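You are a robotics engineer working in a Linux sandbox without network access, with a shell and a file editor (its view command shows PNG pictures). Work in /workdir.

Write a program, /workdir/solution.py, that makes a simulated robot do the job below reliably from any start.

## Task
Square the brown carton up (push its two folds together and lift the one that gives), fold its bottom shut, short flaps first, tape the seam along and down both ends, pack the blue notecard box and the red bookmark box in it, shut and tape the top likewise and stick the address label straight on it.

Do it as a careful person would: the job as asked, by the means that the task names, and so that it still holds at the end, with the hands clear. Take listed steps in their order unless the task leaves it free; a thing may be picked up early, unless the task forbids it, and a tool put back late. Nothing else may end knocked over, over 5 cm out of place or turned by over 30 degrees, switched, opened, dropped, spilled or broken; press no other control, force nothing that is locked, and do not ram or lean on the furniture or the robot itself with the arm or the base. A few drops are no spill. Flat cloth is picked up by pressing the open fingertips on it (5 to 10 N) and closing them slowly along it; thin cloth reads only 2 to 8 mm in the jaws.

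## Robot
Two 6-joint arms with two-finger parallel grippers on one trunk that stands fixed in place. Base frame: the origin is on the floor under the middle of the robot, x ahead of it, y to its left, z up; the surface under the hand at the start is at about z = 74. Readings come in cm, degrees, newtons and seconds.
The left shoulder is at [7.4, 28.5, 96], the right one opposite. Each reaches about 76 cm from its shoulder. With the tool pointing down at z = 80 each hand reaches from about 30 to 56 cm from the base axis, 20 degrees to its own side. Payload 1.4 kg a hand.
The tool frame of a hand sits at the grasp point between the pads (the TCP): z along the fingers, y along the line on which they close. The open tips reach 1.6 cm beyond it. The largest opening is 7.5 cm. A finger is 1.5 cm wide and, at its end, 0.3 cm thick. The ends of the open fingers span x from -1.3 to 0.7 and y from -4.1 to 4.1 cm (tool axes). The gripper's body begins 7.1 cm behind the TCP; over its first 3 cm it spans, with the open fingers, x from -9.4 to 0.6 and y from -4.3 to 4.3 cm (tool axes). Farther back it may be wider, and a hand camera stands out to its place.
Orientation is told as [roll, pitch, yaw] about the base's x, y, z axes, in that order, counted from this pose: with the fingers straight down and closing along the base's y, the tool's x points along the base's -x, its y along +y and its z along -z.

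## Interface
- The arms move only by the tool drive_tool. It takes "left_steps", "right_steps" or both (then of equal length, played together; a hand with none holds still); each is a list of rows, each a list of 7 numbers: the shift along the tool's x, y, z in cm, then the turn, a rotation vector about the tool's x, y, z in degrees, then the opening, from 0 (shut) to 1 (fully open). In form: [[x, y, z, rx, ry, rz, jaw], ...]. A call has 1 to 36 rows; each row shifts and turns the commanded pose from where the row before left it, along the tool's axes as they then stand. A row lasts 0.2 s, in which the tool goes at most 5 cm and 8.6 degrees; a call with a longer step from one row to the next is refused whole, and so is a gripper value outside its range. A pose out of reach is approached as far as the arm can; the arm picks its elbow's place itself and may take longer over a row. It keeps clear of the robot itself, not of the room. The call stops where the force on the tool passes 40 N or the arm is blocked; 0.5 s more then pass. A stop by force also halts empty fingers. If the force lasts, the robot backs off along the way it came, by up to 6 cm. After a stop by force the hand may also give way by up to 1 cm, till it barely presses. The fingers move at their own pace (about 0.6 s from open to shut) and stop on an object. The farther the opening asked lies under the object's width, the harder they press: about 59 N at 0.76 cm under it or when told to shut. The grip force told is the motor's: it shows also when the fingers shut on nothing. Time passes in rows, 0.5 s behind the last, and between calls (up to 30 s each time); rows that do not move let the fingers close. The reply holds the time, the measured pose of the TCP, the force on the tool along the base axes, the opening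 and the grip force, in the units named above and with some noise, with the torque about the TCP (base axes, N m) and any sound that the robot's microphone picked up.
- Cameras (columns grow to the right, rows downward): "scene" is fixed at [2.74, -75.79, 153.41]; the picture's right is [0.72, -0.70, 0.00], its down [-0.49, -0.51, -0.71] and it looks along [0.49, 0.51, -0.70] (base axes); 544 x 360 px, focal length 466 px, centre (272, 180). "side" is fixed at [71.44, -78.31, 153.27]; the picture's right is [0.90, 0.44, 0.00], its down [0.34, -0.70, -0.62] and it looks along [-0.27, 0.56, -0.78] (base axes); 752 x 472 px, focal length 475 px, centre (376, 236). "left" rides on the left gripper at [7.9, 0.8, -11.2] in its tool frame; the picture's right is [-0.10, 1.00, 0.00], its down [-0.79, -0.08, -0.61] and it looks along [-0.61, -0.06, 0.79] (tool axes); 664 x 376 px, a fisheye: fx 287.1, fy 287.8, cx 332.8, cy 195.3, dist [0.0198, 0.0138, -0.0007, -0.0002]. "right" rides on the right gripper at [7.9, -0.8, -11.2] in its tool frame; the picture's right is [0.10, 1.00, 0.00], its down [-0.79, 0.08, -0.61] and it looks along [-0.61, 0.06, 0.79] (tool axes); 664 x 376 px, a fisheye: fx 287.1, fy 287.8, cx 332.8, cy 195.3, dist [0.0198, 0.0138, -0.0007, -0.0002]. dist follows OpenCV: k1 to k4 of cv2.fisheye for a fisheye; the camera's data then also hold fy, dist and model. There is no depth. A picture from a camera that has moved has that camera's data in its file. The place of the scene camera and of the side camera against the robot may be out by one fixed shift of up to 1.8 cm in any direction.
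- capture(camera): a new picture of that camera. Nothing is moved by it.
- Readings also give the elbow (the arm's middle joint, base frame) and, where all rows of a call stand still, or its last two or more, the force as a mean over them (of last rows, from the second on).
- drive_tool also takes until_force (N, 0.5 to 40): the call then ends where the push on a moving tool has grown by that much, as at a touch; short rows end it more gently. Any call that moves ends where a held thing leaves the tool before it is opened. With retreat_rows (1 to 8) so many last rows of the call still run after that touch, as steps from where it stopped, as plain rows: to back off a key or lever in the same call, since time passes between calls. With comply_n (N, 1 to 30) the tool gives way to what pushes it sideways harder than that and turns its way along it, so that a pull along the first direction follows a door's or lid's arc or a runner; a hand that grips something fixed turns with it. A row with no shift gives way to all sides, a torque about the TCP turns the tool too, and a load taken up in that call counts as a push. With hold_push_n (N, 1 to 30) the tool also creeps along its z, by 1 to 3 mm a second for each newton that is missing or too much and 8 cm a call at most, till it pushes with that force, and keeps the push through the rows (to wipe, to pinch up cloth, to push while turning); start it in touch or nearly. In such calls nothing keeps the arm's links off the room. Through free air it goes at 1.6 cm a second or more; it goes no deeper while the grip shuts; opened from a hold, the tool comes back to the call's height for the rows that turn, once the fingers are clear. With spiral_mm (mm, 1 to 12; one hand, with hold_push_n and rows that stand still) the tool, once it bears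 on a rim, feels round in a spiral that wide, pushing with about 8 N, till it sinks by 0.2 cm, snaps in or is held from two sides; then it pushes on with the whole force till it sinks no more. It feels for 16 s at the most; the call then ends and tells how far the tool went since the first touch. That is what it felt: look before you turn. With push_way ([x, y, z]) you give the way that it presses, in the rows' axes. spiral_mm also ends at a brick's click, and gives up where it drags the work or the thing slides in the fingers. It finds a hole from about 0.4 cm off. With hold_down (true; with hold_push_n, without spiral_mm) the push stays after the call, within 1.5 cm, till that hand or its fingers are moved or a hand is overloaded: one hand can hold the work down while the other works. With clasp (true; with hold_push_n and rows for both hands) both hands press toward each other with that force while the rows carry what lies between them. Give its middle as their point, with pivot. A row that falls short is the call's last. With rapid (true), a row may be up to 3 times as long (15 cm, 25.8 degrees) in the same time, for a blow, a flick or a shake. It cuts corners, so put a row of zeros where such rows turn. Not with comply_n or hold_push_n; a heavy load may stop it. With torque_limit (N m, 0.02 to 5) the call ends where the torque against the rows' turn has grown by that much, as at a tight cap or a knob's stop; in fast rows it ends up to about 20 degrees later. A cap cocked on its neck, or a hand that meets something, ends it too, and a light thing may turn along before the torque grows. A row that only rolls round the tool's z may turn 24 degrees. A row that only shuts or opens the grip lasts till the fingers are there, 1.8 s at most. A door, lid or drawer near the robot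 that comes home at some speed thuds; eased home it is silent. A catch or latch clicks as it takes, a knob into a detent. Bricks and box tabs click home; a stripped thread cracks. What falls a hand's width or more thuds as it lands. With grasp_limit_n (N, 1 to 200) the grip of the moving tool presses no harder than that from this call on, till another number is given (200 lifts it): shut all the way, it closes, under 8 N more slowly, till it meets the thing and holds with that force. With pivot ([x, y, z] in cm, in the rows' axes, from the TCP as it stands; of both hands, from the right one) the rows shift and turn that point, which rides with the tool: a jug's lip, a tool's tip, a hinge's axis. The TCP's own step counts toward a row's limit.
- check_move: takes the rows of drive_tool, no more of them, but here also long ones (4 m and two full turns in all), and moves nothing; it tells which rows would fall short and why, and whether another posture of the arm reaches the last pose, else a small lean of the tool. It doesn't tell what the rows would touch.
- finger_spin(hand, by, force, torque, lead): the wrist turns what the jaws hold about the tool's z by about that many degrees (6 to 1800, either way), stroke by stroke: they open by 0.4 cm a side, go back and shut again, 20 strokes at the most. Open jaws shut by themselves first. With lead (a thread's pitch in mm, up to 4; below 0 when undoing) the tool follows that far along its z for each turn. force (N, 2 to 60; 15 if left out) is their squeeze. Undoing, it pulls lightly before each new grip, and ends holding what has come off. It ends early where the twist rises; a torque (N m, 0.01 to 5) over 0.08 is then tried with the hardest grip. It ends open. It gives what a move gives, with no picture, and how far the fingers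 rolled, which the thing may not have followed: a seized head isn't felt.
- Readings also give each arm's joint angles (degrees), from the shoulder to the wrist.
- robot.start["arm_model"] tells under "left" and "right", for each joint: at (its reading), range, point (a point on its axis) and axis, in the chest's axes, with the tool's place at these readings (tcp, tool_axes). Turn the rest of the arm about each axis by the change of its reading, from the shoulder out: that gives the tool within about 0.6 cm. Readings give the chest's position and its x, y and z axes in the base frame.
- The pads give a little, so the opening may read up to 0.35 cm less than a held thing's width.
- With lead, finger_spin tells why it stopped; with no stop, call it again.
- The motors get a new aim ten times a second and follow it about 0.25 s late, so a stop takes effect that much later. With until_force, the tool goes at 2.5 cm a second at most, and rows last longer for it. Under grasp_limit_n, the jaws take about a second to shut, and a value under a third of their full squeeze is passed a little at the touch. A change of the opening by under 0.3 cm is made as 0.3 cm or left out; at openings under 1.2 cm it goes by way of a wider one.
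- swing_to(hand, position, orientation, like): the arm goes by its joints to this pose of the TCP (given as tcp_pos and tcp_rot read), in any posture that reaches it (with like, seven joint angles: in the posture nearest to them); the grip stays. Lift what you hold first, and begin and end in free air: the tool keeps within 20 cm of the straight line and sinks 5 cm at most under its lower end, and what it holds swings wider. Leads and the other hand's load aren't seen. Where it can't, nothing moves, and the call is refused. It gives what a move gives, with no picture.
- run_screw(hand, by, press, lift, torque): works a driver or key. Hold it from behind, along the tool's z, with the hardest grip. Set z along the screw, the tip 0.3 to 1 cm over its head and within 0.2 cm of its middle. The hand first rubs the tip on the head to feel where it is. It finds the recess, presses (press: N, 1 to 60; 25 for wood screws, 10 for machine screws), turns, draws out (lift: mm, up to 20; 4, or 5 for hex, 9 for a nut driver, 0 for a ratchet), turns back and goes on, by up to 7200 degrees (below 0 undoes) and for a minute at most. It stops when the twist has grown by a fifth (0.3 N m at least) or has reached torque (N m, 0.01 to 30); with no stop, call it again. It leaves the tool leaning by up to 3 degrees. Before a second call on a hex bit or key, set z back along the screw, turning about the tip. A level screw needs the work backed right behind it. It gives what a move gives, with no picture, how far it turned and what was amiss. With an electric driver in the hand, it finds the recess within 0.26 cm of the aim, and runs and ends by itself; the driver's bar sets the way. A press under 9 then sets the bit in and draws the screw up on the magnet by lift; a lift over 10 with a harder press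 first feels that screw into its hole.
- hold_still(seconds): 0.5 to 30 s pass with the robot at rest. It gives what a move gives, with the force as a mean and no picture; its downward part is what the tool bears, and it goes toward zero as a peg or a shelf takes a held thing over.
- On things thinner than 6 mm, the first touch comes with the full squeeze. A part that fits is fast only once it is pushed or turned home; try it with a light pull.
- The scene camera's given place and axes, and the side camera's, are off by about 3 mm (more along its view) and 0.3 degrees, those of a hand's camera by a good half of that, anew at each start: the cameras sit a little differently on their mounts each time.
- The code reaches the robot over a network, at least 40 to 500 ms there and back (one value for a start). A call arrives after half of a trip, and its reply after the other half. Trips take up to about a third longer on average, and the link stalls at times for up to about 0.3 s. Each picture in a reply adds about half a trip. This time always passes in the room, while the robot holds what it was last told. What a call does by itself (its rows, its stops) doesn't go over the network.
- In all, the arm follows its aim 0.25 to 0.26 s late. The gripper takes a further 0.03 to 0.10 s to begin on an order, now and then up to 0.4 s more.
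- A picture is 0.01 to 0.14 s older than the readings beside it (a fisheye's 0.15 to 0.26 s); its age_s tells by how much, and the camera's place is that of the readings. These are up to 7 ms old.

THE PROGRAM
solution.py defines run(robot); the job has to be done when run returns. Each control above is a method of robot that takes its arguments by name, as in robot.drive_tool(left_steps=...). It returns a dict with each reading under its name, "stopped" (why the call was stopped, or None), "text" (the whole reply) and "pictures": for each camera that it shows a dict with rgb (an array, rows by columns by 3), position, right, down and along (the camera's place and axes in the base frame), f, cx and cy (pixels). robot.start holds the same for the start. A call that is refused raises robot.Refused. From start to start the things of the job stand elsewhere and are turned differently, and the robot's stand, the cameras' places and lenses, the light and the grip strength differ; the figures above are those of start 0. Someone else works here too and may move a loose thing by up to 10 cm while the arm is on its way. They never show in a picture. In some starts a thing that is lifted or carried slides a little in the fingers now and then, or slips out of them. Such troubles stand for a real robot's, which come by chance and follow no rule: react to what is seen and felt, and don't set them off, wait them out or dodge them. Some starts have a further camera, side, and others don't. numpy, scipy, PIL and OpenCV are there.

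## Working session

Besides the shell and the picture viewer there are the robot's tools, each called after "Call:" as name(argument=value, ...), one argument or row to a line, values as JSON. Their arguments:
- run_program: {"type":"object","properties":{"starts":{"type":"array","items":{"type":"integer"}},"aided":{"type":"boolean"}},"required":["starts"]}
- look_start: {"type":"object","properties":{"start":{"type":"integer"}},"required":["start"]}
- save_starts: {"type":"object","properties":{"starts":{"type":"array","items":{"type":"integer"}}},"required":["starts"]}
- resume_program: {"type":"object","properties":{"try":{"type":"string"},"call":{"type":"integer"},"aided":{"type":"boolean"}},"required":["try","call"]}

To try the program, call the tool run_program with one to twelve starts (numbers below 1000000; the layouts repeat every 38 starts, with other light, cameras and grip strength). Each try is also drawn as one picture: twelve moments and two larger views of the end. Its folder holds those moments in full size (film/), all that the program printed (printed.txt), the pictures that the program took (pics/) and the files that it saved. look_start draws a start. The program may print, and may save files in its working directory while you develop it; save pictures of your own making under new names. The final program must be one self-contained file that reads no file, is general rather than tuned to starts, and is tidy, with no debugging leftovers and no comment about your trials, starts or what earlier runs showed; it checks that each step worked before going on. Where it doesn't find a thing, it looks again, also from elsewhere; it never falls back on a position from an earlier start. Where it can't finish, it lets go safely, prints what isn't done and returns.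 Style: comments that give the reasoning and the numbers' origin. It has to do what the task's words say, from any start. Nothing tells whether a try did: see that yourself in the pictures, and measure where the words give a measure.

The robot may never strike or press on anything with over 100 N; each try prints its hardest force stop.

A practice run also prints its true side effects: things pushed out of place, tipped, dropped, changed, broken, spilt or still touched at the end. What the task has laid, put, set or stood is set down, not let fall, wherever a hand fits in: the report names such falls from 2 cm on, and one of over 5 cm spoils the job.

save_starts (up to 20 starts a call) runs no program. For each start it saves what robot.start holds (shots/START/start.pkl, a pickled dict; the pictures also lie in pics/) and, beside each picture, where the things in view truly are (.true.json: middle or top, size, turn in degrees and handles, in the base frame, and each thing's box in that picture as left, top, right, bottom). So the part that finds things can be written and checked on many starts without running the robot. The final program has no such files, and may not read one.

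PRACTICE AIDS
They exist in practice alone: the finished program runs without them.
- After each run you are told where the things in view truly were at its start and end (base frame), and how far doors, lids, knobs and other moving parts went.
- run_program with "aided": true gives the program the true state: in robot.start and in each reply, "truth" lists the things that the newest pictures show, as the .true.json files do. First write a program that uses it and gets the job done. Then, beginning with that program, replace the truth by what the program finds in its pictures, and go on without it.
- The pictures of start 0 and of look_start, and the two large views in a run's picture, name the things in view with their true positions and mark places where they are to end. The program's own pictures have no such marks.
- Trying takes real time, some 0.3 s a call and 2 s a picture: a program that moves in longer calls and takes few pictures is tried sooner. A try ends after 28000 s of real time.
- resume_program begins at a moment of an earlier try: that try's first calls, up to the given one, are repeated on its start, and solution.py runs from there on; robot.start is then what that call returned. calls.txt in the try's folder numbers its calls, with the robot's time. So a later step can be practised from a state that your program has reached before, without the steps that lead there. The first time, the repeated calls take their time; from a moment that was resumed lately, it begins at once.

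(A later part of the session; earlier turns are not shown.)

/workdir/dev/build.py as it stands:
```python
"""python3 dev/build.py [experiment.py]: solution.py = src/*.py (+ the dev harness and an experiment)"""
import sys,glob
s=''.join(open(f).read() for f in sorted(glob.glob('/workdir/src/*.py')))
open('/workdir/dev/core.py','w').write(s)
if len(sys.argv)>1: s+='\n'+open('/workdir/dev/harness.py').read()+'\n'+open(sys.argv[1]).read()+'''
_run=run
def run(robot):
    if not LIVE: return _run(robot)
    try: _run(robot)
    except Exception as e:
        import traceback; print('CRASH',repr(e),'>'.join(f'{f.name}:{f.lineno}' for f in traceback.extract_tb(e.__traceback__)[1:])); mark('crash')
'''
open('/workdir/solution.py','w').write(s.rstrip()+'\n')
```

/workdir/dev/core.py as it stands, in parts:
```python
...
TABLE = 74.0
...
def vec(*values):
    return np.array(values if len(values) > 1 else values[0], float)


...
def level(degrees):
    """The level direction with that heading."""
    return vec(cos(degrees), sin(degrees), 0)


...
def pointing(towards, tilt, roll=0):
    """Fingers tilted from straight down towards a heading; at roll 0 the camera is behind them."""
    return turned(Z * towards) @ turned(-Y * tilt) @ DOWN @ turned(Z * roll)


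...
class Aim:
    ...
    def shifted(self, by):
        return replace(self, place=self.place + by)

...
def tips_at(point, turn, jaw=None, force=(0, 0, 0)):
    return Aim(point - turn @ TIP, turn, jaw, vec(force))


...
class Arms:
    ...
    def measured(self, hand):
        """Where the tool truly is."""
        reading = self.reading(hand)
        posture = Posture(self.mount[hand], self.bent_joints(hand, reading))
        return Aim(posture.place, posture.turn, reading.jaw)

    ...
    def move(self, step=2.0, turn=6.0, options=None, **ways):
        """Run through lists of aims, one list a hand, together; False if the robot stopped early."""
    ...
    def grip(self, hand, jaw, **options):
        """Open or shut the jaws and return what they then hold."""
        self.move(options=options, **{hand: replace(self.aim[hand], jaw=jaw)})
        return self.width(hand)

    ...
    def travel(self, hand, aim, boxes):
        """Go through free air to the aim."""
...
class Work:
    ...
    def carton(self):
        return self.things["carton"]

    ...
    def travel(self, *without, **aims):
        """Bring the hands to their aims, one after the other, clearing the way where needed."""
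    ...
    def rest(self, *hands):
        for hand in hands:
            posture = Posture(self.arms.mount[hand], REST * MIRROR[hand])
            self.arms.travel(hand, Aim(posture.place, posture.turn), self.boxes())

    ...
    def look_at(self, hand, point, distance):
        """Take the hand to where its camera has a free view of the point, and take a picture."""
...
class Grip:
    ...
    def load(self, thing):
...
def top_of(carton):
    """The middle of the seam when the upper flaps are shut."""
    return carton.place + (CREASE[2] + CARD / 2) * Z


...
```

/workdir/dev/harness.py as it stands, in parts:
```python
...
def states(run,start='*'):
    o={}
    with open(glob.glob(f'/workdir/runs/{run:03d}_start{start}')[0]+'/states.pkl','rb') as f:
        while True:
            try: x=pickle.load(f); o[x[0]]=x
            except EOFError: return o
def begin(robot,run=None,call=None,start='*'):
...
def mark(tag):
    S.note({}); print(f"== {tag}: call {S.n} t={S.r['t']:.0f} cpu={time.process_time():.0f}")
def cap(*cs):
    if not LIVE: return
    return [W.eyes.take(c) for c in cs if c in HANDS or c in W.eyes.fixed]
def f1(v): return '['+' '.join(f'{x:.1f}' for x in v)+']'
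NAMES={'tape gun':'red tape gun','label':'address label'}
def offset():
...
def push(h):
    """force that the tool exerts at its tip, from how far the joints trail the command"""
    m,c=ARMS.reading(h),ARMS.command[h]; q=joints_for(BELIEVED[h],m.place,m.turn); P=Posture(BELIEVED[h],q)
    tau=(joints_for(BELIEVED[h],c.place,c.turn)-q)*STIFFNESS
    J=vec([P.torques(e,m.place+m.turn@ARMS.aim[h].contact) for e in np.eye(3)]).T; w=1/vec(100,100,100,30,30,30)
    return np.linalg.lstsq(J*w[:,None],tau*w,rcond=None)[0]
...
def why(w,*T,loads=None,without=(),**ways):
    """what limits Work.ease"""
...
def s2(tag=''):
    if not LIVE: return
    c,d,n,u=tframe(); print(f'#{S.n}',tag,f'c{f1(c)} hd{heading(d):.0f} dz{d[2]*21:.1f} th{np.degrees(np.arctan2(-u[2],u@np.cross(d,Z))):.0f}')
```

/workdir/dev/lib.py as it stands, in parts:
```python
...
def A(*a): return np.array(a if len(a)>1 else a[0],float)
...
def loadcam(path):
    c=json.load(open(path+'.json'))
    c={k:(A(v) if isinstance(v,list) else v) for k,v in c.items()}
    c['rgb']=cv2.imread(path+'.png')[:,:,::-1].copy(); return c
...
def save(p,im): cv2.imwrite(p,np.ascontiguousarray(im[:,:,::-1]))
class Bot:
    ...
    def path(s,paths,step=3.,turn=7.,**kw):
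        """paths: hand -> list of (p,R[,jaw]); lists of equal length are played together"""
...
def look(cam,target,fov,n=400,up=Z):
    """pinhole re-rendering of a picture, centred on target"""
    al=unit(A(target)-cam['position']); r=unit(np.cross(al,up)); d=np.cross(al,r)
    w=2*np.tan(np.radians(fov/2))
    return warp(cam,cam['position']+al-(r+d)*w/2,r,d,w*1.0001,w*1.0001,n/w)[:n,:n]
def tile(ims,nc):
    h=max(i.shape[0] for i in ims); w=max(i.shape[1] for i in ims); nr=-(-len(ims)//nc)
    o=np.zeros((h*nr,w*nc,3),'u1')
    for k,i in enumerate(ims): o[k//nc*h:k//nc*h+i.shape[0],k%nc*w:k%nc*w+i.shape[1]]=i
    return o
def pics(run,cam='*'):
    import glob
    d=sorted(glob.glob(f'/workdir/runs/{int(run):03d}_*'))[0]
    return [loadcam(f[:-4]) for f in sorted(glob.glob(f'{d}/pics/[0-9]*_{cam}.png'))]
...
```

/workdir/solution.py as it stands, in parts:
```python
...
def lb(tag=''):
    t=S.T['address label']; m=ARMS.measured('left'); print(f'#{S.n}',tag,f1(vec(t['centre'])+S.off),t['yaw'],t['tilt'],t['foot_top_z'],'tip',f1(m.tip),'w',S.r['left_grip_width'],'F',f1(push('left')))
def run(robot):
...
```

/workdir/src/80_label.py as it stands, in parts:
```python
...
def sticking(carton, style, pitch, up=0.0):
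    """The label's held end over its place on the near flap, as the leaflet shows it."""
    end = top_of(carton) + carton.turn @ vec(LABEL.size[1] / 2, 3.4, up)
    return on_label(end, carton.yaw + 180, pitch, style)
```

```bash
cd /workdir; cat lg pv vw; cat dev/mock.py; ls runs | tail -12
```

```text
#!/bin/bash
# lg [run...]: logs, with the sounds on one line
[ -z "$1" ] && set -- $(ls /workdir/runs | tail -1 | cut -d_ -f1)
for r in "$@"; do for d in /workdir/runs/$(printf %03d $((10#$r)))_*; do echo "--- $(basename $d)"
sed -E 's/dz-?0.00 //; s/ th90//; s/np.float64//g; s/ B:90,90,90,90//; s/-0\.0/0/g; s/0\.0([] ])/0\1/g; s/ gun true-believed/ g/; s/([0-9])\.([] ])/\1\2/g; s/ cpu=[0-9]+//' $d/log.txt | cut -c1-220 | awk '/HEARD/{sub(/^ */,"");sub(/ HEARD/,"");h=h" "$0;next} {if(h)print "  "h;h="";print} END{if(h)print "  "h}'; done; done
#!/usr/bin/env python3
"""pv RUN cam[,cam] n [cols] [scale]: the last n raw pictures"""
import sys; sys.path.insert(0,'/workdir/dev')
from lib import *
a=sys.argv[1:]; ps=[p['rgb'] for c in a[1].split(',') for p in pics(a[0],c)[-int(a[2]):]]
k=float(a[4]) if len(a)>4 else 1
save('/workdir/v/a.png',tile([cv2.resize(p,None,fx=k,fy=k,interpolation=cv2.INTER_AREA) for p in ps],int(a[3]) if len(a)>3 else 2))
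#!/usr/bin/env python3
"""vw RUN cam n x y z fov [px]: the last n pictures of that camera, centred on a point"""
import sys; sys.path.insert(0,'/workdir/dev')
from lib import *
a=sys.argv[1:]; n=int(a[2]); px=int(a[7]) if len(a)>7 else 400
ps=[p for c in a[1].split(',') for p in pics(a[0],c)[-n:]]
save('/workdir/v/a.png',tile([look(p,A([float(v) for v in a[3:6]]),float(a[6]),px) for p in ps],min(len(ps),1300//px)))
"""dry run of solution.py without physics: python3 dev/mock.py LAYOUT... [-v]   (a resumed experiment ignores LAYOUT)"""
import sys,runpy,pickle,os,io,contextlib,traceback,time; sys.path.insert(0,'/workdir/dev')
import numpy as np, lib
from scipy.spatial.transform import Rotation as Ro
class Refused(Exception): pass
class Mock:
    Refused=Refused
    def __init__(s,n):
        s.start=pickle.load(open(f'/workdir/shots/{n}/start.pkl','rb')); s.r=dict(s.start); s.n=s.rows=s.pics=0
        s.cmd={h:(np.array(s.r[h+'_tcp_pos']),lib.rpy2R(s.r[h+'_tcp_rot'])) for h in('left','right')}
    def resume(s,r,command):
        s.start={**s.start,**r}; s.r=dict(s.start); s.cmd={h:(a.place,a.turn) for h,a in command.items()}
    def rep(s):
        s.n+=1; s.r=dict(s.r); s.r['t']+=1
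        for h,(p,R) in s.cmd.items(): s.r[h+'_tcp_pos']=list(p); s.r[h+'_tcp_rot']=list(lib.R2rpy(R))
        s.r['stopped']=None; s.r['heard']='rip'; return s.r
    def drive_tool(s,left_steps=None,right_steps=None,**kw):
        s.rows+=len(left_steps or right_steps)
        assert not(left_steps and right_steps) or len(left_steps)==len(right_steps)
        for h,rows in(('left',left_steps),('right',right_steps)):
            if rows is None: continue
            assert 1<=len(rows)<=36
            p,R=s.cmd[h]
            for r in rows:
                r=np.array(r); assert np.linalg.norm(r[:3])<=5 and np.linalg.norm(r[3:6])<=8.6 and 0<=r[6]<=1,r
                p=p+R@r[:3]; R=R@Ro.from_rotvec(r[3:6],degrees=True).as_matrix()
            s.r[h+'_grip_width']=7.5*r[6]; s.cmd[h]=(p,R)
        return s.rep()
    def hold_still(s,seconds): return s.rep()
os.makedirs('/tmp/mock',exist_ok=True); os.chdir('/tmp/mock')
args=[a for a in sys.argv[1:] if a!='-v']
for n in(range(38) if args==['all'] else map(int,args or ['0'])):
    G={'__name__':'sol'}; sys.modules['sol']=type(sys)('sol'); exec(compile(open('/workdir/solution.py').read(),'/workdir/solution.py','exec'),G); g=type('g',(),G); m=Mock(n); W=G['Work']
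    def survey(w):
        L=pickle.load(open('/workdir/dev/layouts.pkl','rb'))[n]; laid=G['laid']
        lo,hi=np.array((L['edge'],-78,64.)),np.array((95.7,max(L['gun'][1]+94,L['blue'][1]+8,L['red'][1]+8),74)); w.table=G['Box']((lo+hi)/2,np.eye(3),(hi-lo)/2)
        w.note(G['leaflet_at'](laid(G['LEAFLET_FOOT'],*L['leaf'])))
        for t,k in((G['GUN'],'gun'),(G['GOODS'][0],'blue'),(G['GOODS'][1],'red'),(G['LABEL'],'label')): w.note(laid(t,*L[k]))
        w.note(G['feeder_under'](w.things['label'])); w.note(G['lying_carton'](L['carton'][:2],L['carton'][2],G['FLAT'])); w.rest('left','right')
    def picture(s,*c): m.pics+=len(c); return []
    G['survey']=survey; W.picture=picture; W.fit=lambda s,t,*a,**k:t; check=G['check']; choose=G['choose']; notes=[]
    G['check']=lambda ok,why: check(ok,why) if 'no room' in why else None
    def spy(what,c,rate,*a,**k):
        t=time.time(); r=choose(what,c,rate,*a,**k); e=rate(r)
        if e<min(1.5,k.get('ample',9)) or time.time()-t>5: notes.append(f'{what}={e:.1f}/{time.time()-t:.0f}s')
        return r
    G['choose']=spy; G['MOCK']=True; t=time.time(); out=io.StringIO(); res='ok'
    with contextlib.redirect_stdout(sys.stdout if '-v' in sys.argv else out):
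        try: G['run'](m)
        except Exception as e: res=f'{type(e).__name__} {e} @'+'>'.join(f'{f.name}:{f.lineno}' for f in traceback.extract_tb(e.__traceback__)[1:] if 'solution' in f.filename)
    say=[l for l in out.getvalue().splitlines() if l.startswith(('Not done','Trying','>'))]
    print(n,res,f'{m.n}c {m.rows}r {m.pics}p {time.time()-t:.0f}s',*notes,*say)
072_start8
073_start5
074_start5
075_start5
076_start5
077_start5
078_start8
079_start8
080_start8
081_start8
082_start8
083_start8
```

```bash
cd /workdir && cat >> src/80_label.py <<'E'


def rubbing(carton, along, across, force, up=0.0):
    """The right fingertips, 3 cm apart, on the label."""
    point = top_of(carton) + carton.turn @ vec(along, 3.4 + across, up)
    return tips_at(point, pointing(carton.yaw - 20, 30), 0.4, -force * Z)
E
cat > x/e.py <<'E'
def lb(tag=''):
    t=S.T['address label']; m=ARMS.measured('left'); print(f'#{S.n}',tag,f1(vec(t['centre'])+S.off),t['yaw'],t['tilt'],t['foot_top_z'],'tip',f1(m.tip),'w',S.r['left_grip_width'],'F',f1(push('left')),'R',f1(ARMS.measured('right').tip),f1(push('right')))
def run(robot):
    w=begin(robot,83,502,8); A=w.arms; c=w.carton; lb(); print(S.T['address label'])
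    style,p=(-50,90),35
    print(why(w,c,left=sticking(c,style,35,3),right=rubbing(c,-2.5,0,0)))
    w.travel(right=rubbing(c,-3,0,0,5)); A.move(step=1,right=[rubbing(c,-3,0,0),rubbing(c,-3,0,6)]); lb('pressed'); cap('side','right')
    A.move(step=1,left=sticking(c,style,35,2)); lb('low'); cap('side')
    A.grip('left',0.25); lb('open'); cap('side','right')
    for k in (1,2,4): A.move(step=1,left=replace(sticking(c,style,35,2+k*0.3).shifted(k*level(c.yaw)),jaw=0.25)); lb(k); cap('side','right')
    w.rest('left'); lb('rest')
    A.move(step=1,right=[rubbing(c,a,0,6) for a in (0,4.3)]); lb('wiped'); cap('side')
    A.move(right=rubbing(c,4.3,0,0,5)); lb('off'); w.look_at('right',top_of(c),25); cap('side','scene'); print(S.T['address label']); s2(); mark('done')
E
python3 dev/build.py x/e.py && python3 dev/mock.py 8 -v
```

```text
#502  [42.8 -16.7 85.6] -138.0 18 [84.0, 87.2] tip [39.9 -14.1 86.8] w 0.02 F [0.2 -0.3 -0.8] R [36.4 -19.7 101.3] [-0.5 -0.0 0.8]
{'name': 'address label', 'centre': [42.7, -16.8, 85.6], 'size': [6.4, 9.6, 0.0], 'yaw': -138.0, 'tilt': 18, 'foot_top_z': [84.0, 87.2]}
rJ6=-104@0:3.5 lb22~carton@0:4.2
#504 pressed [42.8 -16.7 85.6] -138.0 18 [84.0, 87.2] tip [39.9 -13.9 86.1] w 0.02 F [0.0 -0.0 -0.0] R [43.5 -19.7 82.3] [-0.0 0.0 0.0]
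#505 low [42.8 -16.7 85.6] -138.0 18 [84.0, 87.2] tip [39.9 -13.9 85.1] w 0.0 F [0.0 -0.0 -0.0] R [43.5 -19.7 82.3] [-0.0 0.0 0.0]
#506 open [42.8 -16.7 85.6] -138.0 18 [84.0, 87.2] tip [39.9 -13.9 85.1] w 1.875 F [0.0 -0.0 -0.0] R [43.5 -19.7 82.3] [-0.0 0.0 0.0]
#507 1 [42.8 -16.7 85.6] -138.0 18 [84.0, 87.2] tip [39.2 -13.1 85.4] w 1.875 F [0.0 -0.0 -0.0] R [43.5 -19.7 82.3] [-0.0 0.0 0.0]
#508 2 [42.8 -16.7 85.6] -138.0 18 [84.0, 87.2] tip [38.6 -12.3 85.7] w 1.875 F [0.0 0.0 0.0] R [43.5 -19.7 82.3] [-0.0 0.0 0.0]
#509 4 [42.8 -16.7 85.6] -138.0 18 [84.0, 87.2] tip [37.3 -10.8 86.3] w 1.875 F [0.0 -0.0 -0.0] R [43.5 -19.7 82.3] [-0.0 0.0 0.0]
#510 rest [42.8 -16.7 85.6] -138.0 18 [84.0, 87.2] tip [14.7 39.9 94.8] w 1.875 F [-0.0 0.0 0.0] R [43.5 -19.7 82.3] [-0.0 0.0 0.0]
#511 wiped [42.8 -16.7 85.6] -138.0 18 [84.0, 87.2] tip [14.7 39.9 94.8] w 1.875 F [-0.0 0.0 0.0] R [38.7 -14.2 82.4] [-0.0 0.0 0.0]
#512 off [42.8 -16.7 85.6] -138.0 18 [84.0, 87.2] tip [14.7 39.9 94.8] w 1.875 F [-0.0 0.0 0.0] R [39.5 -13.4 88.9] [0.0 0.0 -0.0]
{'name': 'address label', 'centre': [42.7, -16.8, 85.6], 'size': [6.4, 9.6, 0.0], 'yaw': -138.0, 'tilt': 18, 'foot_top_z': [84.0, 87.2]}
== done: call 513 t=1010 cpu=1
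8 ok 11c 75r 1p 0s
```

Call:
resume_program(
  try="083_start8",
  call=502,
  aided=true,
)

```text
start 8: the program ran to its end; ended at 1025 s after 27 calls; force stops 0; side effects: none; picture: runs/084_start8/film.png
truly, at the start (base frame, cm): brown carton middle [41.9, -12.1, 74.2], turned -96.0 degrees; blue notecard box middle [35.6, 11.3, 75.6], turned -56.0 degrees; brown carton inside top [37.7, -11.6, 81.6], turned -96.0 degrees; red bookmark box middle [38.7, 27.1, 75.3], turned -160.0 degrees; address label middle [57.9, 4.0, 81.5], turned -74.0 degrees; brown carton front bottom flap middle [33.5, -11.1, 74.2], turned to 0.0 degrees (shut 90.0, open 0.0); brown carton left bottom flap middle [34.2, -7.9, 74.8], turned to 0.0 degrees (shut 90.0, open 0.0); brown carton back bottom flap middle [31.8, -25.5, 75.1], turned to 0.0 degrees (shut 90.0, open 0.0); brown carton left wall middle [42.3, -8.8, 74.8], turned to 2.0 degrees (shut 90.0, open 0.0); brown carton back wall middle [40.3, -26.5, 75.1], turned to 178.0 degrees (shut 90.0, open 0.0); brown carton right bottom flap middle [31.9, -28.8, 74.4], turned to -0.0 degrees (shut 90.0, open 0.0); brown carton right wall middle [39.9, -29.7, 74.4], turned to 2.0 degrees (shut 90.0, open 0.0); brown carton left top flap middle [50.4, -9.7, 74.8], turned to 0.0 degrees (shut 90.0, open 0.0); brown carton front top flap middle [50.4, -13.0, 74.2], turned to 0.0 degrees (shut 90.0, open 0.0); brown carton back top flap middle [48.8, -27.4, 75.1], turned to 0.0 degrees (shut 90.0, open 0.0); brown carton right top flap middle [48.0, -30.6, 74.4], turned to -0.0 degrees (shut 90.0, open 0.0)
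truly, at the end (base frame, cm): brown carton middle [47.9, -5.9, 79.0], turned -53.0 degrees; address label middle [39.6, -12.4, 84.0], turned -141.0 degrees; brown carton right top flap middle [46.1, -16.2, 83.4], turned to 90.0 degrees (shut 90.0, open 0.0); brown carton back top flap middle [39.1, -12.9, 83.8], turned to 90.3 degrees (shut 90.0, open 0.0); brown carton front top flap middle [44.9, -8.1, 83.8], turned to 90.3 degrees (shut 90.0, open 0.0); brown carton right wall middle [48.4, -19.1, 79.0], turned to 88.5 degrees (shut 90.0, open 0.0); brown carton back wall middle [36.2, -15.1, 79.0], turned to 91.5 degrees (shut 90.0, open 0.0); brown carton left top flap middle [37.9, -4.8, 83.4], turned to 90.0 degrees (shut 90.0, open 0.0); brown carton right bottom flap middle [46.1, -16.2, 74.5], turned to 89.7 degrees (shut 90.0, open 0.0); brown carton left wall middle [35.6, -1.9, 79.0], turned to 88.5 degrees (shut 90.0, open 0.0); label feeder middle [61.3, 5.0, 77.7], turned -73.0 degrees; carton leaflet middle [80.0, -15.9, 87.3], turned -91.0 degrees; red tape gun middle [37.4, -58.6, 76.9], turned 31.0 degrees
truly, parts that move: brown carton front bottom flap turns from 90 (shut) to 0 (open) degrees: 0 at the start, 0 to 0 on the way, 0 at the end; brown carton left bottom flap turns from 90 (shut) to 0 (open) degrees: 0 at the start, 0 to 0 on the way, 0 at the end; brown carton back bottom flap turns from 90 (shut) to 0 (open) degrees: 0 at the start, 0 to 0 on the way, 0 at the end; brown carton left wall turns from 90 (shut) to 0 (open) degrees: 2 at the start, 2 to 88.5 on the way, 88.5 at the end; brown carton back wall turns from 90 (shut) to 0 (open) degrees: 178 at the start, 91.5 to 178 on the way, 91.5 at the end; brown carton right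 bottom flap turns from 90 (shut) to 0 (open) degrees: -0 at the start, -0 to 89.7 on the way, 89.7 at the end; brown carton right wall turns from 90 (shut) to 0 (open) degrees: 2 at the start, 2 to 88.5 on the way, 88.5 at the end; brown carton left top flap turns from 90 (shut) to 0 (open) degrees: 0 at the start, 0 to 90 on the way, 90 at the end
```

```bash
cd /workdir && ./lg 84 && ./vw 84 side 8 40 -14 85 16 320
```

```text
--- 084_start8
#502  [42.8 -16.7 85.6] -138.0 18 [84.0, 87.2] tip [39.9 -14.1 86.8] w 0.02 F [0.2 -0.3 -0.8] R [36.4 -19.7 101.3] [-0.4 0 0.6]
{'name': 'address label', 'centre': [42.7, -16.8, 85.6], 'size': [6.4, 9.6, 0], 'yaw': -138.0, 'tilt': 18, 'foot_top_z': [84.0, 87.2]}
rJ6=-104@0:3.5 lb22~carton@0:4.2
#504 pressed [42.8 -16.7 85.6] -138.0 24 [83.9, 87.2] tip [39.9 -14.2 86.8] w 0.02 F [0.1 -0.1 -0.7] R [44.3 -18.8 84.2] [-0.1 -0.1 -6.7]
#507 low [42.7 -16.6 85.1] -138.0 4 [84.0, 86.2] tip [39.7 -14.0 85.8] w 0.02 F [0.7 -1.3 -1.2] R [44.3 -18.9 84.2] [-0.1 0.1 -6.8]
#509 open [42.6 -16.5 84.8] -138.0 2 [83.9, 85.7] tip [39.9 -14.2 86.1] w 1.83 F [0.3 -0.5 -1.3] R [44.2 -18.9 84.2] [-0.1 0 -6.7]
#512 1 [42.5 -16.4 84.2] -138.0 2 [83.9, 84.5] tip [39.1 -13.4 85.5] w 1.83 F [-0.1 1.7 0.5] R [44.2 -18.9 84.2] [-0.1 0 -6.7]
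#515 2 [42.5 -16.4 84.1] -138.0 2 [83.9, 84.2] tip [38.4 -12.6 85.8] w 1.83 F [-0.1 1.2 0.4] R [44.2 -18.9 84.2] [-0.1 0 -6.7]
#518 4 [42.5 -16.4 84.1] -138.0 2 [83.9, 84.2] tip [37.1 -11.1 86.4] w 1.83 F [-0.1 1.8 0.6] R [44.2 -18.9 84.2] [-0.1 0 -6.7]
#521 rest [42.5 -16.4 84.1] -138.0 2 [83.9, 84.2] tip [14.7 39.8 94.9] w 1.83 F [-0.1 0.2 -1.3] R [44.2 -18.9 84.2] [-0.1 0 -6.8]
#522 wiped [39.7 -12.3 84.0] -141.0 2 [83.9, 84.1] tip [14.6 39.8 94.9] w 1.83 F [0 0.1 -1.5] R [41.2 -14.6 84.2] [-1.8 2.8 -7.4]
#524 off [39.7 -12.3 84.0] -141.0 0 [83.9, 84.0] tip [14.6 39.8 94.9] w 1.83 F [0 0.1 -1.5] R [39.6 -13.6 88.6] [-0.3 -0.1 1.2]
{'name': 'address label', 'centre': [39.6, -12.4, 84.0], 'size': [6.4, 9.6, 0], 'yaw': -141.0, 'tilt': 0, 'foot_top_z': [83.9, 84.0]}
#529  c[42.1 -10.4 79.0] hd127 dz0 th-90
== done: call 529 t=1024
```

View /workdir/v/a.png

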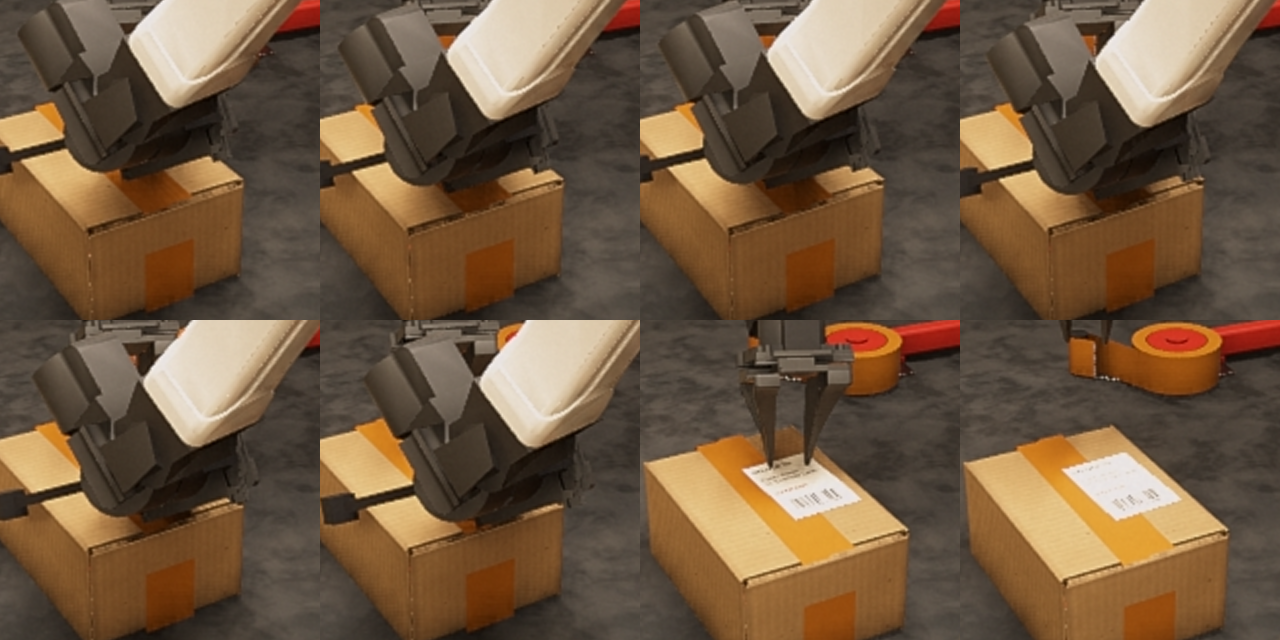

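```bash
cd /workdir && ./lg 83 && python3 - <<'E'
import sys; sys.path.insert(0,'dev')
from lib import *
ps=pics('83','side')[:3]; pl=pics('83','left')[:2]
save('v/a.png',tile([look(p,A([55,3.5,81]),9,420) for p in ps]+[look(p,A([55,3.5,81]),60,420) for p in pl]+[look(pics('84','side')[-1],A([58,4,80]),12,420)],3))
E
```

```text
--- 083_start8
[58.0 4.1 81.5] 106.18157097186791
#471  [58.0 4.1 81.5] -74.0 0 [81.4, 81.6] tip [40.7 -2.2 99.6] w 0 F [0.1 -0.6 -1.2]
lb18-carton@1:2.9 lJ4=-63@0:6.3
#474 astride [58.0 4.1 81.5] -74.0 0 [81.4, 81.6] tip [54.3 2.9 82.1] w 3.0 F [6.0 -2.8 -3.4]
#477 shut [58.3 4.2 82.4] -72.0 0 [81.5, 83.3] tip [54.5 2.8 83.0] w 0.02 F [8.7 -4.4 -5.5]
#480 up [58.2 4.2 82.7] -72.0 6 [81.5, 83.8] tip [54.6 3.0 83.4] w 0.02 F [2.3 -0.8 -0.9]
#482 up [58.9 4.4 84.7] -72.0 42 [81.5, 87.8] tip [56.1 3.5 87.5] w 0.02 F [1.9 -0.6 -0.7]
#484 up [59.0 4.4 89.7] -72.0 43 [86.5, 92.9] tip [56.2 3.4 92.5] w 0.02 F [0 0.3 0.2]
#486 over [42.3 -15.9 92.8] -138.0 43 [89.6, 96.0] tip [39.8 -14.0 95.6] w 0.02 F [0.2 -0.4 -0.6]
== over: call 489 t=986
#492 seen [42.3 -15.9 92.8] -138.0 43 [89.6, 96.0] tip [39.8 -14.0 95.6] w 0.02 F [0.2 -0.4 -0.6]
== seen: call 492 t=993
#493 8 [42.3 -16.0 88.9] -138.0 43 [85.7, 92.1] tip [39.9 -14.1 91.8] w 0.02 F [0.1 -0.3 -0.7]
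#496 6 [42.3 -16.1 87.1] -138.0 41 [84.0, 90.2] tip [39.9 -14.0 89.8] w 0.02 F [0.4 -1.4 -1.2]
#499 4 [42.7 -16.5 86.1] -138.0 26 [84.0, 88.3] tip [39.8 -14.1 87.9] w 0.02 F [0.3 -0.8 -1.1]
#502 3 [42.8 -16.7 85.6] -138.0 18 [84.0, 87.2] tip [39.9 -14.1 86.8] w 0.02 F [0.2 -0.3 -0.8]
```

View /workdir/v/a.png

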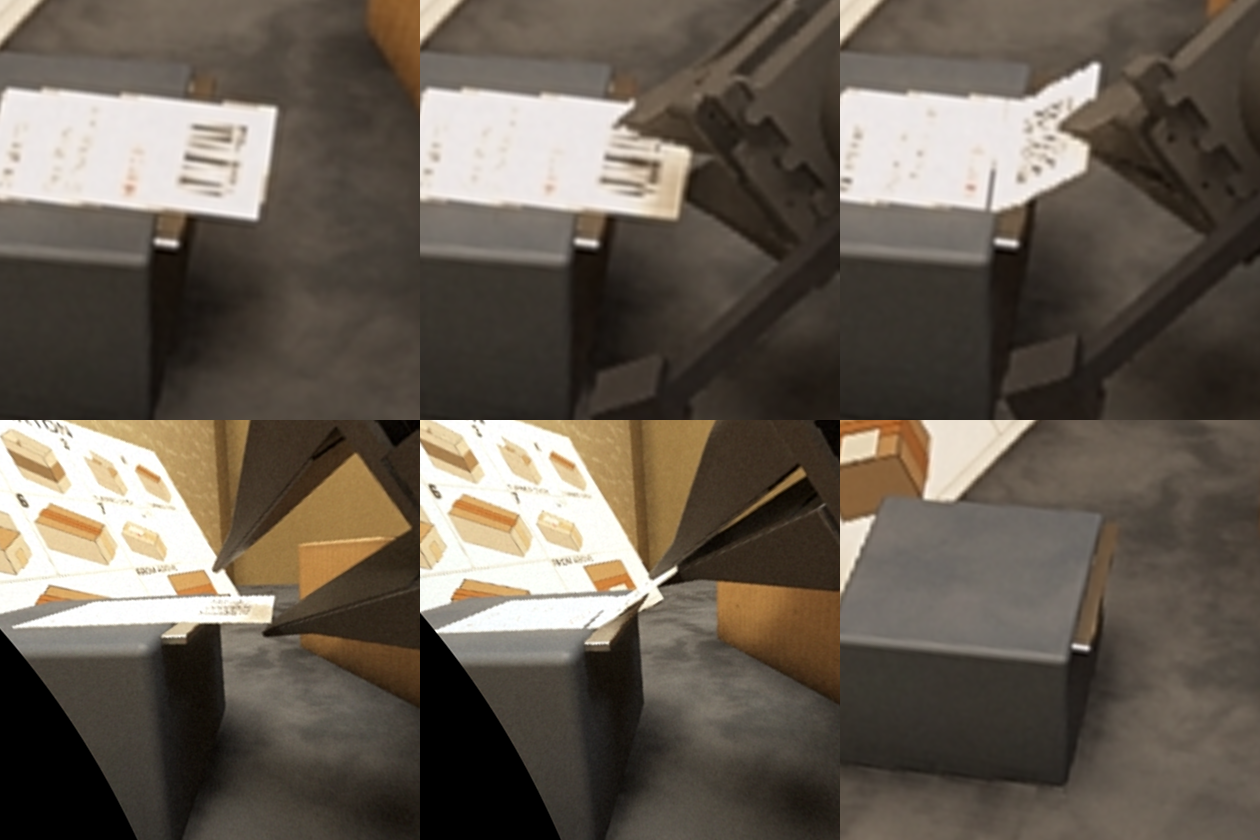

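```bash
cd /workdir && cat dev/hist.py dev/gunhist.py; cat > dev/th.py <<'E'
"""th.py RUN START NAME from to: a thing's true place whenever it changed, with the hands' places"""
import sys,pickle,glob,numpy as np
run,start,name,a,b=sys.argv[1:6]; last=None
with open(glob.glob(f'/workdir/runs/{int(run):03d}_start{start}')[0]+'/states.pkl','rb') as f:
    o={}
    while True:
        try: x=pickle.load(f); o[x[0]]=x
        except EOFError: break
for n,(_,r,T,off,_) in o.items():
    if int(a)<=n<=int(b):
        t=next((v for k,v in T.items() if k==name),None) or next((v for k,v in T.items() if name in k),None)
        s=t and (t['centre'],t.get('yaw'),t.get('tilt'))
        if s!=last or '-a' in sys.argv: print(n,f"t{r['t']:.0f}",*(s or []),'L',np.round(r['left_tcp_pos']),r['left_grip_width'],'R',np.round(r['right_tcp_pos']),r['right_grip_width'])
        last=s
E
python3 dev/th.py 72 33 'red book' 68 80 -a; python3 dev/th.py 72 17 'brown carton' 60 150; grep -v HEARD runs/072_start17/log.txt | head -20
```

```text
"""hist RUN from to [start]: states of a run, call by call"""
import sys; sys.path.insert(0,'/workdir/dev')
src=open('/workdir/solution.py').read(); G={'__name__':'sol'}; sys.modules['sol']=type(sys)('sol'); exec(compile(src,'solution','exec'),G); globals().update({k:v for k,v in G.items() if k!='__name__'})
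from data import Fake
a=sys.argv[1:]; X=states(int(a[0]),a[3] if len(a)>3 else '*'); f=Fake(0); f.Refused=None
import io,contextlib,re
last=None
for n in range(int(a[1]),int(a[2])+1):
    if n not in X: continue
    S=G['S']=Spy(f); S.n,S.r,S.T,S.off,stt=X[n]; A=G['ARMS']=Arms(f); A.__dict__.update(thaw(stt)[1]); A.reply=S.r
    hs=[h for h in HANDS if last is None or not(np.allclose(last[h].place,A.aim[h].place) and np.allclose(last[h].force,A.aim[h].force) and last[h].jaw==A.aim[h].jaw)]; last=dict(A.aim)
    if not hs: continue
    o=io.StringIO()
    with contextlib.redirect_stdout(o): st('',hs)
    print(re.sub(r'dz-?0.00 | th90','',o.getvalue().strip()).replace('-0.0','0').replace('0.0','0'),S.r.get('heard') or '',(S.r.get('stopped') or '')[:70])
"""gunhist RUN from to [start]: the roller against the carton, call by call"""
import sys; sys.path.insert(0,'/workdir/dev')
src=open('/workdir/solution.py').read(); G={'__name__':'sol'}; sys.modules['sol']=type(sys)('sol'); exec(compile(src,'solution','exec'),G); globals().update({k:v for k,v in G.items() if k!='__name__'})
from data import Fake
a=sys.argv[1:]; X=states(int(a[0]),a[3] if len(a)>3 else '*'); f=Fake(0); f.Refused=None
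for n in range(int(a[1]),int(a[2])+1):
    if n not in X: continue
    S=G['S']=Spy(f); S.n,S.r,S.T,S.off,stt=X[n]; A=G['ARMS']=Arms(f); A.__dict__.update(thaw(stt)[1]); A.reply=S.r
    if 'drive' not in str(S.r.get('text','drive')): continue
    c,d,_,u=tframe(); d=d*np.sign(d[1]); F=np.c_[d,np.cross(Z,d),Z]; o=f'#{n}'
    for tool in (A.aim['right'],A.measured('right')):
        k=TAPING.held(GUN,tool); r=k.place+k.turn@ROLLER
        o+=' | '+f1((r-c-4.97*Z)@F)+f' lean{np.degrees(np.arctan2(-k.turn[:,0]@d,-k.turn[2,0])):.0f}'
    t=S.T['red tape gun']; print(o,'true-bel',f1((vec(t['centre'])+S.off-k.place)@F),'F',f1((push('right')-4.3*Z)@F),S.r.get('heard') or '',A.joints('right').round())
68 t152 [41.6, 9.8, 75.3] 139.0 0 L [15. 40. 96.] 0.0 R [ 40. -62.  77.] 2.18
69 t153 [41.6, 9.8, 75.3] 139.0 0 L [15. 40. 96.] 0.0 R [ 40. -62.  77.] 5.27
70 t155 [41.6, 9.8, 75.3] 139.0 0 L [15. 40. 96.] 0.0 R [ 40. -62.  85.] 5.27
71 t160 [41.6, 9.8, 75.3] 139.0 0 L [41. 10. 87.] 6.49 R [ 40. -62.  85.] 5.27
72 t161 [41.6, 9.8, 75.3] 139.0 0 L [41. 10. 87.] 6.49 R [ 40. -62.  85.] 5.27
73 t161 [41.6, 9.8, 75.3] 139.0 0 L [41. 10. 87.] 6.49 R [ 40. -62.  85.] 5.27
74 t161 [41.6, 9.8, 75.3] 139.0 0 L [41. 10. 87.] 6.49 R [ 40. -62.  85.] 5.27
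75 t161 [41.6, 9.8, 75.3] 139.0 0 L [41. 10. 87.] 6.49 R [ 40. -62.  85.] 5.27
76 t164 [41.6, 9.8, 75.3] 139.0 0 L [42. 10. 82.] 6.49 R [ 40. -62.  85.] 5.27
77 t165 [45.1, 6.0, 75.3] 143.0 0 L [42.  9. 78.] 6.47 R [ 40. -62.  85.] 5.27
78 t170 [45.0, 6.1, 75.4] 143.0 3 L [43.  8. 78.] 0.0 R [ 40. -62.  85.] 5.27
60 t160 [38.0, -10.3, 74.2] -67.0 0 L [15. 40. 96.] 0.0 R [ 39. -50.  87.] 5.24
94 t236 [37.5, -14.3, 74.2] -94.0 0 L [ 33. -15.  78.] 0.0 R [ 35. -31.  77.] 0.0
95 t238 [37.5, -14.5, 74.2] -95.0 0 L [ 32. -14.  83.] 0.0 R [ 34. -31.  82.] 0.0
105 t264 [37.1, -14.8, 74.2] -100.0 0 L [ 34. -15.  78.] 0.0 R [ 33. -31.  77.] 0.0
106 t266 [37.2, -14.8, 74.2] -100.0 0 L [ 34. -14.  83.] 0.0 R [ 32. -31.  82.] 0.0
115 t289 [37.1, -14.8, 74.2] -100.0 0 L [ 34. -14.  78.] 0.0 R [ 36. -31.  77.] 0.0
116 t291 [37.0, -14.8, 74.2] -101.0 0 L [ 34. -14.  78.] 0.0 R [ 34. -31.  77.] 0.0
117 t294 [37.0, -14.9, 74.2] -101.0 0 L [ 34. -14.  83.] 0.0 R [ 32. -31.  82.] 0.0
127 t319 [37.0, -14.9, 74.2] -102.0 0 L [ 34. -15.  78.] 0.0 R [ 34. -31.  77.] 0.0
138 t346 [36.9, -14.9, 74.2] -103.0 0 L [ 33. -15.  78.] 0.0 R [ 34. -31.  77.] 0.0
139 t349 [36.9, -15.0, 74.2] -103.0 0 L [ 33. -14.  83.] 0.0 R [ 33. -31.  82.] 0.0
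offset [-0.4 -0.1 0.0]
== survey: call 56 t=143 cpu=13
== cleared: call 84 t=207 cpu=14
CRASH Failed('the flat carton does not come to where it can be squared up') run:2094>square:1928>bring_flat:1527
== crash: call 150 t=382 cpu=58
```

```bash
cd /workdir && python3 dev/build.py x/e.py && python3 dev/hist.py 72 91 117 17 | cut -c1-200; cat > x/e.py <<'E'
def run(robot):
    w=begin(robot,72,106,17); A=w.arms; w.rest('left')
    P=lambda:vec(S.T['brown carton back wall']['centre'])
    c=w.carton.place.copy(); k=1
    for jaw,tilt,roll in ((0,25,0),(0,10,0),(0,0,0),(0.4,30,0),(0.4,10,0),(0.4,50,0),(0,50,0),(0,25,90),(0,-15,0),(1,25,0)):
        p0=P(); T=pointing(35,tilt,roll); at=lambda p,f,pull=0:tips_at(vec(*p[:2],TABLE+1),T,jaw,f*(pull*X-Z))
        w.travel(right=at(c,0).shifted(3*Z)); A.move(step=1.5,right=[at(c,0),at(c,6)])
        A.move(step=1,right=[at(c+k*X*s,6,0.4*k) for s in (1,2,3)]); F=push('right'); t=A.measured('right').tip
        A.move(right=[at(c+3*k*X,0),at(c+3*k*X,0).shifted(3*Z)]); print(jaw,tilt,roll,'moved',f1(P()-p0),'F',f1(F),'tip',f1(t-c)); k=-k
        c=c+(P()-p0)*(1,1,0)
E
python3 dev/build.py x/e.py && python3 dev/mock.py 17
```

```text
#91  c[40.4 -17.1 74.6] hd113 dz02 th0 sh2 B:0,-0,0,0 T:0,-0,0,0 L e[-0.1 -0.1 -0.2] F[0.1 0.2 0.9] w7.3 R e[-0.1 0 0.1] F[0.4 0 -0.6] w0  
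#92  c[40.4 -17.1 74.6] hd113 dz02 th0 sh2 B:0,-0,0,0 T:0,-0,0,0 L e[0.1 -0.1 0.3] F[0.2 -0.4 -0.9] w0  
#93  c[40.4 -17.1 74.6] hd113 dz02 th0 sh2 B:0,-0,0,0 T:0,-0,0,0 L e[0 -0.2 0.4] F[0.9 -0.8 -7.5] w0 R e[0.1 0 0.4] F[0.8 0.2 -8.4] w0  
#94  c[40.9 -19.0 74.6] hd115 dz02 th0 sh2 B:0,-0,0,0 T:0,-0,0,0 L e[0.4 -0.5 0.5] F[-0.1 -2.4 -6.3] w0 R e[1.4 0.1 0.4] F[-4.2 -1.5 -4.1] w0  
#95  c[40.9 -19.1 74.6] hd115 dz02 th0 sh2 B:0,-0,0,0 T:0,-0,0,0 L e[0.1 0.1 -0.3] F[-0.6 0.5 1.2] w0 R e[-0.2 0.1 -0.2] F[-0.6 -0.4 2.2] w0  
#96  c[40.9 -19.1 74.6] hd115 dz02 th0 sh2 B:0,-0,0,0 T:0,-0,0,0 R e[0 0.1 -0.2] F[-0.7 -0.6 2.1] w0  
#102  c[40.9 -19.1 74.6] hd115 dz02 th0 sh2 B:0,-0,0,0 T:0,-0,0,0 L e[0 -0.2 0.4] F[0.5 -0.3 -1.1] w0  
#103  c[40.9 -19.1 74.6] hd115 dz02 th0 sh2 B:0,-0,0,0 T:0,-0,0,0 R e[-0.1 0.1 0] F[0.2 -0.1 -0.3] w0  
#104  c[40.9 -19.1 74.6] hd115 dz02 th0 sh2 B:0,-0,0,0 T:0,-0,0,0 L e[-0.1 -0.3 0.4] F[0.9 -0.7 -7.3] w0 R e[0.2 0.1 0.4] F[1.0 0 -9.8] w0  
#105  c[40.9 -19.2 74.6] hd115 dz02 th0 sh2 B:0,-0,0,0 T:0,-0,0,0 L e[0.1 -0.4 0.5] F[-0.2 -0.9 -6.9] w0 R e[1.6 0 0.4] F[-4.9 -0.6 -3.2] w0  
#106  c[40.9 -19.2 74.6] hd116 dz02 th0 sh2 B:0,-0,0,0 T:0,-0,0,0 L e[0.1 0 -0.4] F[-0.6 0.7 1.5] w0 R e[-0.1 0.2 -0.2] F[-0.9 -0.6 2.7] w0  
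#107  c[40.9 -19.2 74.6] hd116 dz02 th0 sh2 B:0,-0,0,0 T:0,-0,0,0 R e[0 0 -0.2] F[-0.7 -0.3 2.0] w0  
#113  c[40.9 -19.2 74.6] hd116 dz02 th0 sh2 B:0,-0,0,0 T:0,-0,0,0 L e[0.2 -0.2 0.4] F[0.2 -0.3 -0.9] w0  
#114  c[40.9 -19.2 74.6] hd116 dz02 th0 sh2 B:0,-0,0,0 T:0,-0,0,0 R e[0.1 0 0.1] F[0.1 0 -0.9] w0  
#115  c[40.9 -19.2 74.6] hd116 dz02 th0 sh2 B:0,-0,0,0 T:0,-0,0,0 L e[0 -0.1 0.4] F[0.7 -0.8 -7.3] w0 R e[0.2 0 0.4] F[1.0 0.1 -9.9] w0  
#116  c[40.9 -19.2 74.6] hd116 dz02 th0 sh2 B:0,-0,0,0 T:0,-0,0,0 L e[0.2 -0.3 0.4] F[0 -0.7 -7.0] w0 R e[1.6 0.1 0.4] F[-4.6 -0.5 -4.0] w0  
#117  c[40.9 -19.3 74.6] hd116 dz02 th0 sh2 B:0,-0,0,0 T:0,-0,0,0 L e[0.1 0.1 -0.3] F[-0.4 0.3 0.9] w0 R e[0 0.2 -0.2] F[-1.0 -0.6 2.9] w0  
17 ok 41c 304r 0p 1s
```

```bash
cd /workdir && ls runs/072_start17/pics | tail -8; ./pv 72_start17 scene,right 1 2 2>&1 | tail -1; sed -n '/^def pics/,/^def /p' dev/lib.py
```

```text
163_side.json
163_side.png
172_right.json
172_right.png
174_scene.json
174_scene.png
175_side.json
175_side.png
ValueError: invalid literal for int() with base 10: '72_start17'
def pics(run,cam='*'):
    import glob
    d=sorted(glob.glob(f'/workdir/runs/{int(run):03d}_*'))[0]
    return [loadcam(f[:-4]) for f in sorted(glob.glob(f'{d}/pics/[0-9]*_{cam}.png'))]
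def cart(b,tag=''):
```

```bash
cd /workdir && python3 - <<'E'
import re
s=open('dev/lib.py').read()
s=s.replace("""    d=sorted(glob.glob(f'/workdir/runs/{int(run):03d}_*'))[0]
    return [loadcam(f[:-4]) for f in sorted(glob.glob(f'{d}/pics/[0-9]*_{cam}.png'))]""","""    run,_,start=str(run).partition(':'); d=sorted(glob.glob(f'/workdir/runs/{int(run):03d}_start{start or "*"}'))[0]
    return [loadcam(f[:-4]) for f in sorted(glob.glob(f'{d}/pics/[0-9]*_{cam}.png'))]""")
open('dev/lib.py','w').write(s)
E
./pv 72:17 side,right 1 2 0.9
```

```text
(no output)
```

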